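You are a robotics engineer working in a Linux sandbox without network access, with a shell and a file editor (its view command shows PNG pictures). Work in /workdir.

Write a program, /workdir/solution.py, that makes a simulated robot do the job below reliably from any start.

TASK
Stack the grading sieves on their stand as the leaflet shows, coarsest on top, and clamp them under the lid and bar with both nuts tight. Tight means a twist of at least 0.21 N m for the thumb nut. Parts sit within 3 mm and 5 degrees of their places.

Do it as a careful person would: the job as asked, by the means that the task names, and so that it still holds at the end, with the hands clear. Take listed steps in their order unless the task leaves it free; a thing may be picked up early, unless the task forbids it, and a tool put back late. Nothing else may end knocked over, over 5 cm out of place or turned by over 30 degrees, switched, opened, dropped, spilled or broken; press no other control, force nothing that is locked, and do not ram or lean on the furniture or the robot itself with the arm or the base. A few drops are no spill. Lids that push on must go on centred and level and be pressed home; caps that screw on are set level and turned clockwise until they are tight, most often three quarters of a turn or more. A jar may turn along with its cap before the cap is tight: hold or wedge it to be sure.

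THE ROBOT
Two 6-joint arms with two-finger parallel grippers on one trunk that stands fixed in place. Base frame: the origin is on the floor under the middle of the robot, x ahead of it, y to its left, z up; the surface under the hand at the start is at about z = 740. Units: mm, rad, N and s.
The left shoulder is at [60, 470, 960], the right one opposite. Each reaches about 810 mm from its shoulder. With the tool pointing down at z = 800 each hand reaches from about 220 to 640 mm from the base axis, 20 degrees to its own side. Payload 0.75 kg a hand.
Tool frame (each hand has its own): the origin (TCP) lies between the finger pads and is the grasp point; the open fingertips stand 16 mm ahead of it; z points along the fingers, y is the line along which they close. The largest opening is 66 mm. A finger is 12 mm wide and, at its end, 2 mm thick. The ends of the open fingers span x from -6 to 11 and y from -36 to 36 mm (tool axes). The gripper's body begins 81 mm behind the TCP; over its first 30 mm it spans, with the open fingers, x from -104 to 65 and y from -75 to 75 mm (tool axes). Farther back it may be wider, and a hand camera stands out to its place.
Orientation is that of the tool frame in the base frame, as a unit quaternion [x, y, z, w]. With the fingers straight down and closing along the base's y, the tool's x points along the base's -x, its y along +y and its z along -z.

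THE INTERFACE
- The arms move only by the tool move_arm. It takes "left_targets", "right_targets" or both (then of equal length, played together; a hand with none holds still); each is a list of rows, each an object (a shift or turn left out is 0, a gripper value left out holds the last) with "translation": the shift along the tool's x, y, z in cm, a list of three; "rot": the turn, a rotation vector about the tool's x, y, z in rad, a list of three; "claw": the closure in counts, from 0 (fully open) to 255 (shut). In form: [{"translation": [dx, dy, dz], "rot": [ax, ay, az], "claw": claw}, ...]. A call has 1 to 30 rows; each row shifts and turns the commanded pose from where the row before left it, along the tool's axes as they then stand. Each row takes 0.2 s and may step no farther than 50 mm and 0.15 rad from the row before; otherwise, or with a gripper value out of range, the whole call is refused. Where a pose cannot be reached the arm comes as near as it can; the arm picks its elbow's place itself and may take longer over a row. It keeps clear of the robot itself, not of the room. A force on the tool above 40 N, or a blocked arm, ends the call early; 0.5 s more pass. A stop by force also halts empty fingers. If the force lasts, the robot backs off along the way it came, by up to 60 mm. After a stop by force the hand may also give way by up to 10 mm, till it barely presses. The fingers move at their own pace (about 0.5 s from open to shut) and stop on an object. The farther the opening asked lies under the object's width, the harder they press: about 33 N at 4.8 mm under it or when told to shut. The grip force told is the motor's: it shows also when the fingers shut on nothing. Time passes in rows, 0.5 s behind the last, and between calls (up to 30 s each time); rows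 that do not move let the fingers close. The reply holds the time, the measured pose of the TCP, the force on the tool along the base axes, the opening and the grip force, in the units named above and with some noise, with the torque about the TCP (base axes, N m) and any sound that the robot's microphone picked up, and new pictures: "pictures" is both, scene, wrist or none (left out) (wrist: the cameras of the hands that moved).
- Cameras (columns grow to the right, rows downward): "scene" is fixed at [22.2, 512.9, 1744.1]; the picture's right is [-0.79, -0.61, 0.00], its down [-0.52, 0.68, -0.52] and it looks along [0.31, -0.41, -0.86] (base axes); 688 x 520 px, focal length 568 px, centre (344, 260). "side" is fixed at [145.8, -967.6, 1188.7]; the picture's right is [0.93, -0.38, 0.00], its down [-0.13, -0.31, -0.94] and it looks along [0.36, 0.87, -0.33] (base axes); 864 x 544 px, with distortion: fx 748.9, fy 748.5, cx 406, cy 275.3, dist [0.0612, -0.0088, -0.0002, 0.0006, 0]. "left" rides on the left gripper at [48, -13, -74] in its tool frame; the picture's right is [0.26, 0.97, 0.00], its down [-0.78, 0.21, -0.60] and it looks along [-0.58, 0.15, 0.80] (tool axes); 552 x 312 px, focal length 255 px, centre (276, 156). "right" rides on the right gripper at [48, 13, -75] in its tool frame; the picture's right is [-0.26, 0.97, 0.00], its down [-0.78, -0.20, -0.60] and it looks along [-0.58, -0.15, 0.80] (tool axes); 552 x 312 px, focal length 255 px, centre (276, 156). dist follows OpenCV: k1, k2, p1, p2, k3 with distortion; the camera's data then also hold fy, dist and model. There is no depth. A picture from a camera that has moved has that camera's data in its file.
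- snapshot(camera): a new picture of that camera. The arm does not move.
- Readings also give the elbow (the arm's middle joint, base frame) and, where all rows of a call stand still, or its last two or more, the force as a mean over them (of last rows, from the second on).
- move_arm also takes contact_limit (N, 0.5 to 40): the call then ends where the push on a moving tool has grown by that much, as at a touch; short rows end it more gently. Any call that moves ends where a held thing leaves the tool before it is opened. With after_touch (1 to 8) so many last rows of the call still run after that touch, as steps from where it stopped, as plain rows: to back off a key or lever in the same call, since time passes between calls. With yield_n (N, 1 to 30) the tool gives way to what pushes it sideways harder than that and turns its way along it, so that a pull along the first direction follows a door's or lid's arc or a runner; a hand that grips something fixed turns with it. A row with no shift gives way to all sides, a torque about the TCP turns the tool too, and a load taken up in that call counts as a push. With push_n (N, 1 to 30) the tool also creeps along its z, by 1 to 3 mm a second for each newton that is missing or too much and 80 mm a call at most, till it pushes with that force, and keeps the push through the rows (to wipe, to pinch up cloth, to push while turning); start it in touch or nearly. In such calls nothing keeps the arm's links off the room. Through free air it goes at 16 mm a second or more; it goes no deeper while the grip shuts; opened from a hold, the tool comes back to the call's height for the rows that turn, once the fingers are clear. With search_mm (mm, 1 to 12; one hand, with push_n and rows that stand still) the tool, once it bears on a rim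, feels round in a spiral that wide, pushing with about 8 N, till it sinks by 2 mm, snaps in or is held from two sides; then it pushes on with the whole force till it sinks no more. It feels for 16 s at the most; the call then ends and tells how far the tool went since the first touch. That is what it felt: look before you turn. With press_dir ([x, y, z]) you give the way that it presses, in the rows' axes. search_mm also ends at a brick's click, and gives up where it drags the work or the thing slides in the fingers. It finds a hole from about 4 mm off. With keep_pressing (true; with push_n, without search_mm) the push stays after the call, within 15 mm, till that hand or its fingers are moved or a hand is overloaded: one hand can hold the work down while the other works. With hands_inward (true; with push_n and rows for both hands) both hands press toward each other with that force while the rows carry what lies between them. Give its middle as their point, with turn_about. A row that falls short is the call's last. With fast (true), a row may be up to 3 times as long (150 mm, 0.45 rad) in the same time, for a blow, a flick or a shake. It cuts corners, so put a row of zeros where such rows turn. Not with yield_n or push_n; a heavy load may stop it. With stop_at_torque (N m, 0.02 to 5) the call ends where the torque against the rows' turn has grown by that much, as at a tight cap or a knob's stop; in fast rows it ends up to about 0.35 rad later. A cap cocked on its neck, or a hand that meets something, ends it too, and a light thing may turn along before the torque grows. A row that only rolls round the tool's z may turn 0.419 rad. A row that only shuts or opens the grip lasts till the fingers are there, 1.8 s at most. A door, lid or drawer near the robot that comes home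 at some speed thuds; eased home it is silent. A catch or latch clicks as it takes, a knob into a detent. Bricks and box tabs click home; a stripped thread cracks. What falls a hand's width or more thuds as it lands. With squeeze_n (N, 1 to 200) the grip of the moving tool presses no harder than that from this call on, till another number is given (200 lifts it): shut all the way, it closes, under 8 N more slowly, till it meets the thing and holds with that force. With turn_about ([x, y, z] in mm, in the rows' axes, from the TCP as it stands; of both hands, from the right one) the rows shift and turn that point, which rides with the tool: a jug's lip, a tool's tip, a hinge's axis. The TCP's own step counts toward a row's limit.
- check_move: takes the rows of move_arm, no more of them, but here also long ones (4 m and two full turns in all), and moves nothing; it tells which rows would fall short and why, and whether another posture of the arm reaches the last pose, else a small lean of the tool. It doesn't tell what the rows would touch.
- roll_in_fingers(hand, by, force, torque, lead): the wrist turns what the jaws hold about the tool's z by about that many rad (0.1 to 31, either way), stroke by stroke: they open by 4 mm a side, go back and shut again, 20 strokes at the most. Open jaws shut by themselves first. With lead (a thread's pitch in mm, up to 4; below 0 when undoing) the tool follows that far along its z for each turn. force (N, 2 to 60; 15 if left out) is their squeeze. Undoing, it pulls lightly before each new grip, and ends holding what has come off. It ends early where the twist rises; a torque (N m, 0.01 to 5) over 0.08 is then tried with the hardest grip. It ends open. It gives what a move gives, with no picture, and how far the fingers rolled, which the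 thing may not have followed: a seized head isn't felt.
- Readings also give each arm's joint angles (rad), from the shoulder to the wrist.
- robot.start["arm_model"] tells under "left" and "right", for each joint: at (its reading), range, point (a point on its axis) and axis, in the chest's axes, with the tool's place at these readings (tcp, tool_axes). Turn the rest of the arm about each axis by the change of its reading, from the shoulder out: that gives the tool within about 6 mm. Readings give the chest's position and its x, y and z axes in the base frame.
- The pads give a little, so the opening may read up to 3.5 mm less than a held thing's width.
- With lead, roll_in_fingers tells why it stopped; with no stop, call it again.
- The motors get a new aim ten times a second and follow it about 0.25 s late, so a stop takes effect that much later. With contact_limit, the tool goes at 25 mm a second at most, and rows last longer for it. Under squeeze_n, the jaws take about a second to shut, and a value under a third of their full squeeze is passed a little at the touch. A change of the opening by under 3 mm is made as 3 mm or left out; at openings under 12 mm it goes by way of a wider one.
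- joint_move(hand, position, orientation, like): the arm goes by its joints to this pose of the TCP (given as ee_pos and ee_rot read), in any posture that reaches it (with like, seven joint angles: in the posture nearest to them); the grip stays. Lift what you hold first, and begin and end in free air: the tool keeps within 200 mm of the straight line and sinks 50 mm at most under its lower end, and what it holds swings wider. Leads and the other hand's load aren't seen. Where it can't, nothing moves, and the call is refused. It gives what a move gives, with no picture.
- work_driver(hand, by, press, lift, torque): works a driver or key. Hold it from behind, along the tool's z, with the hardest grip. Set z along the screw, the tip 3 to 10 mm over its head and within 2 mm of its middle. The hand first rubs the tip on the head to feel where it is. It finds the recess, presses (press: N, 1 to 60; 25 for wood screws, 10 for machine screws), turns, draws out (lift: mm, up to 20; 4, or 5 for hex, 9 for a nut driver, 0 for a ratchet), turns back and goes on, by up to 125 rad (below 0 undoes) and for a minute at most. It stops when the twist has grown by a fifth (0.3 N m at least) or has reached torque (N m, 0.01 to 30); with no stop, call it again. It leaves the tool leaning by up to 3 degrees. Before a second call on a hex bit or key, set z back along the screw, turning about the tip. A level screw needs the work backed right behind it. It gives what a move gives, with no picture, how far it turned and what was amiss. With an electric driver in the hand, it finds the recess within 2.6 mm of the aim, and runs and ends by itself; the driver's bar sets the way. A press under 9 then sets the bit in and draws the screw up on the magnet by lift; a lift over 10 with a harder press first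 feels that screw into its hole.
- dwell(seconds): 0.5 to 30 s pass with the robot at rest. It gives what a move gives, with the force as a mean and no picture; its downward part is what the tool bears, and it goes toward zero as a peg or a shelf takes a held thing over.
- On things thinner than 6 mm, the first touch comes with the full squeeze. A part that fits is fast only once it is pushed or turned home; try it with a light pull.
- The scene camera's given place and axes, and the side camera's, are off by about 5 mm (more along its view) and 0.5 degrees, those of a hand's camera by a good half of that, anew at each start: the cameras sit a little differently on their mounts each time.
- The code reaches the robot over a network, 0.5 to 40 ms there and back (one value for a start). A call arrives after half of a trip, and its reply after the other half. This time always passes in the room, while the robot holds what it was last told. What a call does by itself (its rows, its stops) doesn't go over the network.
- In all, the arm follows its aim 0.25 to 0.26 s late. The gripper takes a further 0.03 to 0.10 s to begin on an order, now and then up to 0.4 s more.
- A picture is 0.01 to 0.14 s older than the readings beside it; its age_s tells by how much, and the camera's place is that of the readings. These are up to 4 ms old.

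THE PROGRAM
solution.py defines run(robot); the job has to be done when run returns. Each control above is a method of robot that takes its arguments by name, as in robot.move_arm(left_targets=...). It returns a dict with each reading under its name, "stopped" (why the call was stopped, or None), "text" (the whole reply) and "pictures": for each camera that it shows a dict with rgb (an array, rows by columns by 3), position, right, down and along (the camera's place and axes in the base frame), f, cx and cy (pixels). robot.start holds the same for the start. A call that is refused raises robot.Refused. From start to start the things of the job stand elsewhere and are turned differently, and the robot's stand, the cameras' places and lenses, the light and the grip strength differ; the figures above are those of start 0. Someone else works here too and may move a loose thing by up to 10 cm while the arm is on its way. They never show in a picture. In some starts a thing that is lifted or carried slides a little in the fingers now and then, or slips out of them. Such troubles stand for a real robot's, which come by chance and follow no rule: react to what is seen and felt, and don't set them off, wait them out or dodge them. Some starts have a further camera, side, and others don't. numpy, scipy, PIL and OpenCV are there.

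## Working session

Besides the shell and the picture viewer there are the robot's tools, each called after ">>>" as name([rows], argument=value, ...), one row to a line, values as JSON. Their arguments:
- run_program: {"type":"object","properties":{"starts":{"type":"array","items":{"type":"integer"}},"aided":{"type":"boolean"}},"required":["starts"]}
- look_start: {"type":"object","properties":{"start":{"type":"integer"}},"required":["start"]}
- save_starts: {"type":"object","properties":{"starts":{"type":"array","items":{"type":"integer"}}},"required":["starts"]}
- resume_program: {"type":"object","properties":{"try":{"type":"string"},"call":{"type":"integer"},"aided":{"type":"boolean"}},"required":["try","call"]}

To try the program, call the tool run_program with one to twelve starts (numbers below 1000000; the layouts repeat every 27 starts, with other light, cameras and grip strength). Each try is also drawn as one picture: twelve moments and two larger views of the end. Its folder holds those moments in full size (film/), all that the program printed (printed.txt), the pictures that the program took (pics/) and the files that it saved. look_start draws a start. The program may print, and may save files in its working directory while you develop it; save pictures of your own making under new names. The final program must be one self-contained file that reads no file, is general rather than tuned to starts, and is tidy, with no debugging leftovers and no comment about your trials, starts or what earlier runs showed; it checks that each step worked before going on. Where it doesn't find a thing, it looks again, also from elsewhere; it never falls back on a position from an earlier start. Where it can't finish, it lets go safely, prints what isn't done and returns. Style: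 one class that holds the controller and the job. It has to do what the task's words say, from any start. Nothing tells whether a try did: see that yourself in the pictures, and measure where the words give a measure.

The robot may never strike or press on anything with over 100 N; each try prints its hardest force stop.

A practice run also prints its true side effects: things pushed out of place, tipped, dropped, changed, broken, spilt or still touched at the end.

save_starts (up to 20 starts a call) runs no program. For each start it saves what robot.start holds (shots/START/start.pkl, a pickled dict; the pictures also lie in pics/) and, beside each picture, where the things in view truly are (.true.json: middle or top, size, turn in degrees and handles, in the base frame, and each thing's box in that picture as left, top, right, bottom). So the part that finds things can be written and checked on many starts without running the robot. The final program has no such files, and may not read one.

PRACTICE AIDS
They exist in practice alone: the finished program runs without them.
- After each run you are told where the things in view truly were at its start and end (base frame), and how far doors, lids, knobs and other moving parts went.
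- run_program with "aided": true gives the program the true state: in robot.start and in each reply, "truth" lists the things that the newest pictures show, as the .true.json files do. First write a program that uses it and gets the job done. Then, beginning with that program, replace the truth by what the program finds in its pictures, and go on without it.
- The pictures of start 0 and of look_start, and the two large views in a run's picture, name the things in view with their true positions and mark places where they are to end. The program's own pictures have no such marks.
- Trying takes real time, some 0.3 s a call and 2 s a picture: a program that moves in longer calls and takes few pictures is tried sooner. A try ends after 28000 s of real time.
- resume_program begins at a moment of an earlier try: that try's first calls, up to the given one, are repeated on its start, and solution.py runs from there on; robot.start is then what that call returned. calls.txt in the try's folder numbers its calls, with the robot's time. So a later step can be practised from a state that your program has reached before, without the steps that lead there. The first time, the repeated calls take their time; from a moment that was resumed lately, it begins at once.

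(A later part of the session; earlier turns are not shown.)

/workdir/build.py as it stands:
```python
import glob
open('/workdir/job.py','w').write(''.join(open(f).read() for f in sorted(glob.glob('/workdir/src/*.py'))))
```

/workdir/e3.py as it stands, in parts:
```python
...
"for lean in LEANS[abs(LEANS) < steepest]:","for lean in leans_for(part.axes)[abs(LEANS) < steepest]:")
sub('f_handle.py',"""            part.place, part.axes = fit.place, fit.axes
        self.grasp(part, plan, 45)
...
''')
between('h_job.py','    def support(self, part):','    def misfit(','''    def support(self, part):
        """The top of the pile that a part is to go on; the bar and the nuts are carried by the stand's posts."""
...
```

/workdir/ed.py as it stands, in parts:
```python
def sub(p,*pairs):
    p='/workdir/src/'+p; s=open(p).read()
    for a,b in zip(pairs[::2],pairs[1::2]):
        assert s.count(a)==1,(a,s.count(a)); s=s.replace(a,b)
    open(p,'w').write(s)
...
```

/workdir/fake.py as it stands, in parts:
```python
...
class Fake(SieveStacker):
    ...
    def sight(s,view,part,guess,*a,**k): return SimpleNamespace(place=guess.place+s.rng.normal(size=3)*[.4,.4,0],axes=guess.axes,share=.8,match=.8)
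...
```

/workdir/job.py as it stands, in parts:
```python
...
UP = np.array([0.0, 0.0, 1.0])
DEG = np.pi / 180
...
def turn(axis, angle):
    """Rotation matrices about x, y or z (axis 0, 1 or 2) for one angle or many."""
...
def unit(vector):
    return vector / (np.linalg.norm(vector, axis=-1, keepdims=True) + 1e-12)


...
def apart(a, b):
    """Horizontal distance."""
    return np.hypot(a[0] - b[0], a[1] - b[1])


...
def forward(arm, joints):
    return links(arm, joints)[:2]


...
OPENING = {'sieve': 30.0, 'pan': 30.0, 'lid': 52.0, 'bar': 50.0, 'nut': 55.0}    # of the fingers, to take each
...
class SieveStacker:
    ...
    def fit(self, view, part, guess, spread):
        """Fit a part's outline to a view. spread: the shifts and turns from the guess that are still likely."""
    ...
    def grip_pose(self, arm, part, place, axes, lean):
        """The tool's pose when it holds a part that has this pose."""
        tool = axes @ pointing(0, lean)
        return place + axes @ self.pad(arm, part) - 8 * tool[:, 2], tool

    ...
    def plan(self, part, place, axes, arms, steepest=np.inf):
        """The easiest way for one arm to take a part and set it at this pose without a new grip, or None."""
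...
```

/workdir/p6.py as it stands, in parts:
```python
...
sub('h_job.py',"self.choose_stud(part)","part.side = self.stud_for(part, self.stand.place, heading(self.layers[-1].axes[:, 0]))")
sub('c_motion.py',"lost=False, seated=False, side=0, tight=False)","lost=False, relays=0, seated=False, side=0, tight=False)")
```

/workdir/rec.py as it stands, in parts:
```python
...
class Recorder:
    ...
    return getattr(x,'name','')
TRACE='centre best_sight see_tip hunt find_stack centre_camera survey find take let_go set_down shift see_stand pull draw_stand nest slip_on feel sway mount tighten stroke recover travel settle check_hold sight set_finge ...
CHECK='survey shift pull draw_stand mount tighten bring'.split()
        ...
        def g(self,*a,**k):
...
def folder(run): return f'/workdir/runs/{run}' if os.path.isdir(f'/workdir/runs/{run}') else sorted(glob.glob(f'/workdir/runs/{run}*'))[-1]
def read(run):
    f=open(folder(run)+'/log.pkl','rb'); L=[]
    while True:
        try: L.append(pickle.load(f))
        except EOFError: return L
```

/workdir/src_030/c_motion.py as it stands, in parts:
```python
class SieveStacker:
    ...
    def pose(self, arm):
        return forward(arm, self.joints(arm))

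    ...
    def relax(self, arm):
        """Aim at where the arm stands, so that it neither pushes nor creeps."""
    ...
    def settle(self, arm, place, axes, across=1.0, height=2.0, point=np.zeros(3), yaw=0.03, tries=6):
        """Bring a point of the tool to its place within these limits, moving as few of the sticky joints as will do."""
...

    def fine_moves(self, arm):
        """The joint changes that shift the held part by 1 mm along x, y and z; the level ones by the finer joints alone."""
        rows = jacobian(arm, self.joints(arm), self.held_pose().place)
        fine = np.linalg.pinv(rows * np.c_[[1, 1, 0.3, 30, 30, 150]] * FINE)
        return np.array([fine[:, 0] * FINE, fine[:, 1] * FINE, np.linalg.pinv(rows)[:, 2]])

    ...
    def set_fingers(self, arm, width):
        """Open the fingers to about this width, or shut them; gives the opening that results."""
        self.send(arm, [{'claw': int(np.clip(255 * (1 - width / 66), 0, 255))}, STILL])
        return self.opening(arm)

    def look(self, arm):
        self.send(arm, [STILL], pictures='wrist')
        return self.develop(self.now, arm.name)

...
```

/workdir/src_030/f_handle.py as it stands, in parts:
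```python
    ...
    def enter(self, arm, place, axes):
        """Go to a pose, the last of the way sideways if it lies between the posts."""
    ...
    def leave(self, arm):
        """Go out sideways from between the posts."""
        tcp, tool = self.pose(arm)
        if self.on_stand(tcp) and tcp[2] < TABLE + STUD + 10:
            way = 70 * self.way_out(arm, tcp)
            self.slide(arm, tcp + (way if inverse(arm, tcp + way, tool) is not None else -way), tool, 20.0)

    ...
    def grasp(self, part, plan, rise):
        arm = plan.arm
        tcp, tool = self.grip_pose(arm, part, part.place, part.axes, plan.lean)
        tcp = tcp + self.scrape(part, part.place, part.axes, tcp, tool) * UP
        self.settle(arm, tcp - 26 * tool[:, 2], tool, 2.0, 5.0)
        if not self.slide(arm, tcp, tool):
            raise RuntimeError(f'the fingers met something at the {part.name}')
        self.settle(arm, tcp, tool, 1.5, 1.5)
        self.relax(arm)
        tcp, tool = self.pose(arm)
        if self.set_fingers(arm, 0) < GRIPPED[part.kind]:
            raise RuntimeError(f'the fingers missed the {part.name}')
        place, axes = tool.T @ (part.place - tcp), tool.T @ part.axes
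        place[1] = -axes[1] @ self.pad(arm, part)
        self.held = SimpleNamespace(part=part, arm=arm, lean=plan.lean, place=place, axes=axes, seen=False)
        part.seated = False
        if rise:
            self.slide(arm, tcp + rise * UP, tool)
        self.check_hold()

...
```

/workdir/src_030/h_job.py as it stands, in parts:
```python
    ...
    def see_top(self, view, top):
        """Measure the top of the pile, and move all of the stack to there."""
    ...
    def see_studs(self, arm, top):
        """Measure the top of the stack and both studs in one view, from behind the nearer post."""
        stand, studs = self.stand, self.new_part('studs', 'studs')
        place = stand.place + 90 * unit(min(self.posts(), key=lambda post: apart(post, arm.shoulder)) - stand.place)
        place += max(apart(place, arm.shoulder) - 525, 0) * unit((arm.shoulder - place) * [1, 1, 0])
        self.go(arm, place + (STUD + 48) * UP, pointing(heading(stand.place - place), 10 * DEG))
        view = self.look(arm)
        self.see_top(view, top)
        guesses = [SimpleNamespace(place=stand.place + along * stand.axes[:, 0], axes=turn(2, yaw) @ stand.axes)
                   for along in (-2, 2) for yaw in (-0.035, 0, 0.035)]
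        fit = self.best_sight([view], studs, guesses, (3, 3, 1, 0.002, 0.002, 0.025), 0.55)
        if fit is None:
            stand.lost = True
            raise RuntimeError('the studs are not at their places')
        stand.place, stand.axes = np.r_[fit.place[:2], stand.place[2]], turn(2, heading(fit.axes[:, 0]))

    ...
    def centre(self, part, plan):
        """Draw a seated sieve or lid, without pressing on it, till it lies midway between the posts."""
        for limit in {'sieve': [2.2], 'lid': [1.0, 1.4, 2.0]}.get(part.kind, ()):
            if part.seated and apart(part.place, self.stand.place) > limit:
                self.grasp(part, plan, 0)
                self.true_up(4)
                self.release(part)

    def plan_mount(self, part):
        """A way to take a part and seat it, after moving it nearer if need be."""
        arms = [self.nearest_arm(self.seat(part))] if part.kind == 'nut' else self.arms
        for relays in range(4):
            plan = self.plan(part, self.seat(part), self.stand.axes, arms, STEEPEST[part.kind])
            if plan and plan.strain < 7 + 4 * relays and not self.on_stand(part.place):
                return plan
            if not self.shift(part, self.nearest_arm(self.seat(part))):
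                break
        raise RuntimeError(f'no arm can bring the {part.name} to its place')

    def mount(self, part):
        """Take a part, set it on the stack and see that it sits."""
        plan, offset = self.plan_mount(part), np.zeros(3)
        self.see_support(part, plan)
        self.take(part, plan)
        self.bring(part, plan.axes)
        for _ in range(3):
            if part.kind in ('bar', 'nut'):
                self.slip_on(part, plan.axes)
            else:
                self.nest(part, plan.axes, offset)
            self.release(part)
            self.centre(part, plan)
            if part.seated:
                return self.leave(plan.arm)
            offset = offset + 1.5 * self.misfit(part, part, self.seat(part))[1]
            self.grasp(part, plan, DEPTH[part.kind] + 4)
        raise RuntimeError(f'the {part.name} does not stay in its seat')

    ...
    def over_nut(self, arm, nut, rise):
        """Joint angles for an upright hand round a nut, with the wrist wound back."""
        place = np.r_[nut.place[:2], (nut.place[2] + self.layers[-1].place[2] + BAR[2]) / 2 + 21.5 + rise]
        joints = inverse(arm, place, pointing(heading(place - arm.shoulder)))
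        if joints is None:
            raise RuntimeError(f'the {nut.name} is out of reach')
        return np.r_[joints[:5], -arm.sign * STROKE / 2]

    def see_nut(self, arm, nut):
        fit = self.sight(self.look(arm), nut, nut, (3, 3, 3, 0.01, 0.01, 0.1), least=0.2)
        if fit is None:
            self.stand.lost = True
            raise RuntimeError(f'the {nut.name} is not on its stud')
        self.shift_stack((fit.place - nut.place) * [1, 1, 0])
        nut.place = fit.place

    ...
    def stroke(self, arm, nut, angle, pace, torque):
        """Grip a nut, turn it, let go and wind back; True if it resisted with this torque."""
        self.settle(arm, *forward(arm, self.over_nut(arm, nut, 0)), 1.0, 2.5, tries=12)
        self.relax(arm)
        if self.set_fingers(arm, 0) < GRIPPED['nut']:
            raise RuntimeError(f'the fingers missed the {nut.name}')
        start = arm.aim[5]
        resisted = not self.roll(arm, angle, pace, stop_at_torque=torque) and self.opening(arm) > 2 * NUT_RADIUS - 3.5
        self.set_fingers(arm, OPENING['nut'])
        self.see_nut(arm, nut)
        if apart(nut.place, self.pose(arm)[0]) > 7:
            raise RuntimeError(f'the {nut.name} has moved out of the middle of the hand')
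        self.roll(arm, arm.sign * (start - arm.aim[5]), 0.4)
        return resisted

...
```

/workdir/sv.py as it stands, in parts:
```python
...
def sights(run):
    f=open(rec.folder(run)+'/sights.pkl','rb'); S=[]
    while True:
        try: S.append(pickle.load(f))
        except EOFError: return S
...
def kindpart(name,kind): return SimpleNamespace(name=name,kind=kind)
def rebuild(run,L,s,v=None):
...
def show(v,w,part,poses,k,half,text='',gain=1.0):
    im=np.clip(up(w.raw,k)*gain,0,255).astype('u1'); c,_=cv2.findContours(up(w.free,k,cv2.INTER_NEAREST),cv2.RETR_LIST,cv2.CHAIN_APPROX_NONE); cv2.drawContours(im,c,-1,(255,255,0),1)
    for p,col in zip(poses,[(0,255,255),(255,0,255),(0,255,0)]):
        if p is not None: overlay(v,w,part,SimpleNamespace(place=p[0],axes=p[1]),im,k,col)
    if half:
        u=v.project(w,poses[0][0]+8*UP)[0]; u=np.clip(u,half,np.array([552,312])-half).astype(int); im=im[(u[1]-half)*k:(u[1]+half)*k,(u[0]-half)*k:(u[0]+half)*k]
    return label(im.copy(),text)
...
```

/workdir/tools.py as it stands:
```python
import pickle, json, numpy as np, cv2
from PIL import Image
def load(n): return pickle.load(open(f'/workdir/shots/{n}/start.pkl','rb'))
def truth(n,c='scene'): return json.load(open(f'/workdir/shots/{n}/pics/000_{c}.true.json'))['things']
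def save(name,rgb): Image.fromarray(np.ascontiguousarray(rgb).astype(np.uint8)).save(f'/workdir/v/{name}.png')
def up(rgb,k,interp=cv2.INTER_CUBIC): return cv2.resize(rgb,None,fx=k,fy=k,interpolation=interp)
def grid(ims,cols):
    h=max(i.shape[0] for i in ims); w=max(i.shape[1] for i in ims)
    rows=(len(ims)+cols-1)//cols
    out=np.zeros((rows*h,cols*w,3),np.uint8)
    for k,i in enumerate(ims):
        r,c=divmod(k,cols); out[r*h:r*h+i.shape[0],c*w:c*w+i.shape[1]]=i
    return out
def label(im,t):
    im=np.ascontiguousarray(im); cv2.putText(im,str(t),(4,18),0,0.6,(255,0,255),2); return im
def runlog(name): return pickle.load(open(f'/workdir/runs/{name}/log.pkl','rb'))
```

```bash
cd /workdir; export OMP_NUM_THREADS=1; cat > t65.py <<'EOF'
from sv import *
ims=[]
for run,n in (('030_start126',715),('030_start39',868),('031_start142',916)):
    L=rec.read(run); s=[s for s in sights(run) if s[0]==n][-1]; v,w=rebuild(run,L,s); part=kindpart(*s[1:3]); g=SimpleNamespace(place=s[6][0],axes=s[6][1])
    for sp in ((3,3,3),(3,3,1.5),(2,2,1.5),(1.5,1.5,1.5)):
        out=[]
        for spin in (0,15,30):
            f=v.fit(w,part,SimpleNamespace(place=g.place,axes=g.axes@turn(2,spin*DEG)),sp+(.01,.01,.1)); out.append('%s %.2f'%(f.place-g.place,f.share) if f else 'None')
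        print(run,sp,*out)
    ims.append(show(v,w,part,s[6:8],4,65,run,1.6))
save('a',grid(ims,3))
EOF
python t65.py; grep -n "def save" vt.py tools.py
```

```text
030_start126 (3, 3, 3) [-3.4 -0.4 -4.9] 0.43 [-2.9 -0.1 -4.4] 0.52 [-3.1 -0.3 -4.8] 0.53
030_start126 (3, 3, 1.5) [-2.  -0.4 -2.8] 0.42 [-0.2 -0.2 -1.1] 0.61 [-0.2 -0.2 -1.1] 0.65
030_start126 (2, 2, 1.5) [-1.7 -0.5 -2.1] 0.38 [-0.1 -0.2 -1. ] 0.59 [-0.1 -0.2 -1.1] 0.67
030_start126 (1.5, 1.5, 1.5) [-1.4 -0.5 -1.3] 0.39 [-0.1 -0.2 -1. ] 0.70 [-0.  -0.2 -0.9] 0.66
030_start39 (3, 3, 3) [-0.7 -2.2 -1.5] 0.30 [-1.4 -2.2 -1.8] 0.25 [-5.1 -3.9 -7.7] 0.40
030_start39 (3, 3, 1.5) [-0.9 -2.3 -1.9] 0.32 [0.1 0.9 0.5] 0.52 [0.  0.7 0. ] 0.52
030_start39 (2, 2, 1.5) [-0.5 -2.  -1.1] 0.31 [-0.   0.8  0.1] 0.58 [ 0.   0.7 -0. ] 0.52
030_start39 (1.5, 1.5, 1.5) [-0.1 -0.6 -1.3] 0.35 [-0.   0.7  0.1] 0.58 [-0.   0.7 -0. ] 0.51
031_start142 (3, 3, 3) [-2.9 -5.  -5.8] 0.26 [ -3.7  -6.9 -10. ] 0.43 [ -3.7  -7.  -10.1] 0.43
031_start142 (3, 3, 1.5) [ 0.1 -1.5 -1.3] 0.34 [-1.9 -3.2  1.1] 0.26 [-0.  -0.2 -1.1] 0.67
031_start142 (2, 2, 1.5) [-0.  -3.1 -1.1] 0.27 [-0.  -0.1 -1. ] 0.65 [-0.  -0.2 -1. ] 0.68
031_start142 (1.5, 1.5, 1.5) [ 0.5 -0.7 -0.2] 0.30 [-0.  -0.2 -1. ] 0.66 [-0.  -0.2 -1. ] 0.68
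tools.py:5:def save(name,rgb): Image.fromarray(np.ascontiguousarray(rgb).astype(np.uint8)).save(f'/workdir/v/{name}.png')
```

```bash
cd /workdir; export OMP_NUM_THREADS=1; python sv.py 031_start142 1 0 479:yellow 488:yellow 499:yellow 505:green 771:lid 826:bar
```

```text
(no output)
```

View /workdir/v/a.png

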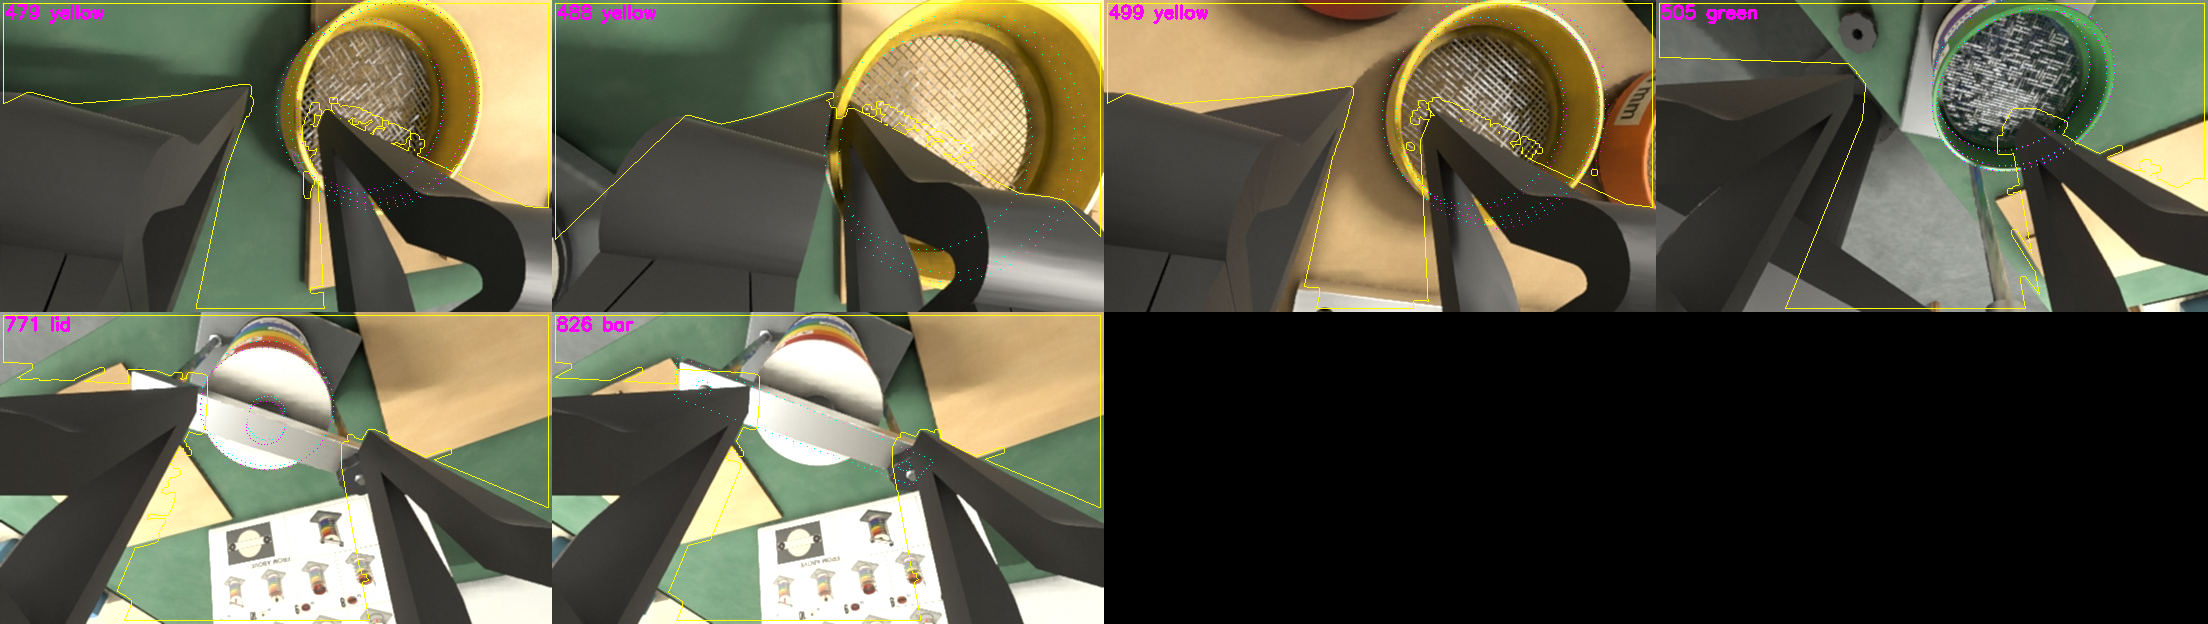

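```bash
cd /workdir; export OMP_NUM_THREADS=1; cat > t66.py <<'EOF'
"lid offset as measured at the bar's see_studs, against the truth; number of centring grips"
import rec,sys,re,numpy as np
for run in sys.argv[1:]:
    T=open(rec.folder(run)+'/trace.txt').read().split('\n'); i=[k for k,l in enumerate(T) if 'mount bar' in l]
    if not i: continue
    j=[k for k,l in enumerate(T[:i[0]]) if 'centre lid' in l][-1]; n=sum('grasp lid' in l for l in T[j:i[0]])
    a=[l for l in T[i[0]:] if 'sight lid' in l][0]; b=[l for l in T[i[0]:] if 'studs' in l][0]
    g=lambda l,p:np.array(re.search(p+r'\[(.*?)\]',l)[1].split(),float)
    try: m=(g(a,' ')-g(b,' '))[:2]; t=m-(g(a,'err')-g(b,'err'))[:2]; print(run,'grips',n,'measured',m.round(1),'%.1f'%np.hypot(*m),'true',t.round(0))
    except Exception as e: print(run,e)
EOF
python t66.py $(ls runs | grep -E '^0(27|3[01])_')
```

```text
027_start54 grips 1 measured [-0.9  0. ] 0.9 true [-1.  0.]
027_start55 grips 1 measured [0.3 0.4] 0.5 true [0. 0.]
027_start59 grips 0 measured [-1.3 -0.8] 1.5 true [-1. -1.]
027_start60 grips 1 measured [-0.5  1. ] 1.1 true [-1.  1.]
027_start61 grips 0 measured [0.7 1.2] 1.4 true [-0.  0.]
027_start62 grips 1 measured [-0.5  1.5] 1.6 true [-0.  2.]
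027_start64 grips 0 measured [-0.6  0.2] 0.6 true [-1.  0.]
027_start65 grips 1 measured [0.8 1.1] 1.4 true [1. 1.]Traceback (most recent call last):
  File "/workdir/t66.py", line 7, in <module>
    a=[l for l in T[i[0]:] if 'sight lid' in l][0]; b=[l for l in T[i[0]:] if 'studs' in l][0]
      ~~~~~~~~~~~~~~~~~~~~~~~~~~~~~~~~~~~~~~~~~^^^
IndexError: list index out of range
```

```bash
cd /workdir; export OMP_NUM_THREADS=1; python t66.py $(ls runs | grep -E '^0(3[01])_' | grep -v start64)
```

```text
030_start113 grips 1 measured [-0.3  0.6] 0.7 true [0. 0.]
030_start126 grips 1 measured [ 1.9 -0.3] 1.9 true [ 1. -0.]
030_start130 grips 2 measured [0.4 1. ] 1.1 true [0. 1.]
030_start131 grips 0 measured [ 0.7 -0.7] 1.0 true [-0. -1.]
030_start132 grips 2 measured [-2.4 -1.5] 2.8 true [-2. -1.]
030_start133 grips 2 measured [0.9 0.7] 1.1 true [1. 0.]
030_start134 grips 0 measured [0.  0.8] 0.8 true [0. 1.]
030_start135 grips 1 measured [-0.1  0. ] 0.1 true [0. 0.]
030_start136 grips 1 measured [0.2 0.8] 0.8 true [-0.  1.]
030_start39 grips 1 measured [0.9 1. ] 1.3 true [1. 2.]
030_start41 grips 1 measured [1.2 1.3] 1.8 true [1. 1.]
031_start137 grips 2 measured [-0.2  0.5] 0.5 true [-1.  0.]
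031_start138 grips 2 measured [-0.5  2.2] 2.3 true [0. 2.]
031_start139 grips 2 measured [-0.9  0.6] 1.1 true [-1.  0.]
031_start140 grips 2 measured [ 1.8 -1. ] 2.1 true [ 1. -1.]
031_start141 grips 1 measured [-0.4  0.4] 0.6 true [0. 1.]
031_start142 grips 1 measured [0.  0.4] 0.4 true [0. 0.]
031_start143 grips 0 measured [-0.6  0.6] 0.8 true [-0.  1.]
031_start146 grips 1 measured [ 0.3 -0.4] 0.5 true [ 1. -1.]
031_start148 grips 0 measured [-0.1 -0.5] 0.5 true [-1. -1.]
031_start150 grips 1 measured [ 0.6 -0.5] 0.8 true [1. 0.]
031_start152 grips 1 measured [ 0.1 -0.2] 0.2 true [-0.  0.]
031_start154 grips 0 measured [ 0.6 -0.8] 1.0 true [ 1. -1.]
```

```bash
cd /workdir; export OMP_NUM_THREADS=1; cp -r src src_031; cat > /tmp/e.py <<'EOF'
import sys; sys.path.insert(0,'/workdir')
from ed import *
sub('c_motion.py', '''    def fine_moves(self, arm):''', '''    def poise(self, arm, place, axes, across, height, tries=6):
        """Settle at a pose and relax there, ready to grip; anew if the arm sinks or jumps as it relaxes."""
        for _ in range(3):
            self.settle(arm, place, axes, across, height, tries=tries)
            settled = self.pose(arm)[0]
            self.relax(arm)
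            if np.linalg.norm(self.pose(arm)[0] - settled) < 2.5:
                break

    def fine_moves(self, arm):''')
sub('f_handle.py', '''        self.settle(arm, tcp, tool, 1.5, 1.5)
        self.relax(arm)
''', '''        self.poise(arm, tcp, tool, 1.5, 1.5)
''')
sub('h_job.py', '''        self.settle(arm, *forward(arm, self.over_nut(arm, nut, 0)), 1.0, 2.5, tries=12)
        self.relax(arm)
''', '''        self.poise(arm, *forward(arm, self.over_nut(arm, nut, 0)), 1.0, 2.5, tries=12)
''',
'''        fit = self.sight(self.look(arm), nut, nut, (3, 3, 3, 0.01, 0.01, 0.1), least=0.2)
''','''        view = self.look(arm)
        fits = [self.sight(view, nut, nut, (shift, shift, shift, 0.01, 0.01, 0.1), least=0.2) for shift in (1.5, 3)]
        fit = max(filter(None, fits), key=lambda fit: fit.share, default=None)
''',
"""'lid': [1.0, 1.4, 2.0]}""", """'lid': [1.0, 1.3, 1.6]}""",
'''    def plan_mount(self, part):''', '''    def check_lid(self, lid, plan):
        """Measure the seated lid against both studs, and centre it anew while it is off."""
        arm = plan.arm
        for limit in (1.5, 1.7, 1.9, 2.1):
            self.leave(arm)
            self.set_fingers(arm, 66)
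            self.see_studs(arm, lid)
            if apart(lid.place, self.stand.place) < limit:
                break
            self.set_fingers(arm, OPENING['lid'])
            tcp, tool = self.grip_pose(arm, lid, lid.place, lid.axes, plan.lean)
            self.enter(arm, tcp + 35 * unit(UP - tool[:, 2]), tool)
            self.see_top(self.look(arm), lid)
            self.centre(lid, plan)
            if not lid.seated:
                break

    def plan_mount(self, part):''',
'''            self.centre(part, plan)
            if part.seated:
                return''','''            self.centre(part, plan)
            if part.seated and part.kind == 'lid':
                self.check_lid(part, plan)
            if part.seated:
                return''')
EOF
python /tmp/e.py; python build.py; sed -i "s/^TRACE='centre /TRACE='check_lid centre /" rec.py; python fake.py 3 7 | cut -c1-250
```

```text
3 ok sec:l0/0>456,334 fir:l10/2>228,64 pulll STAND[356  23]/50(520) | 1455s cpu19
7 ok ora:l0/0>414,310 pan:l0/0>516,382 bar:r0/0>444,-56 bar:l20/4>444,478 lid:r42/7>444,76 lid:l0/0>576,646 fir:l-10/1>390,652 sec:l0/1>378,226 pulll STAND[463 152]/47(523) blu:r0/0>498,-62 blu:l-30/5 yel:r30/2>498,-62 yel:l30/2 fir:l-10/1 sec:l-10/1
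```

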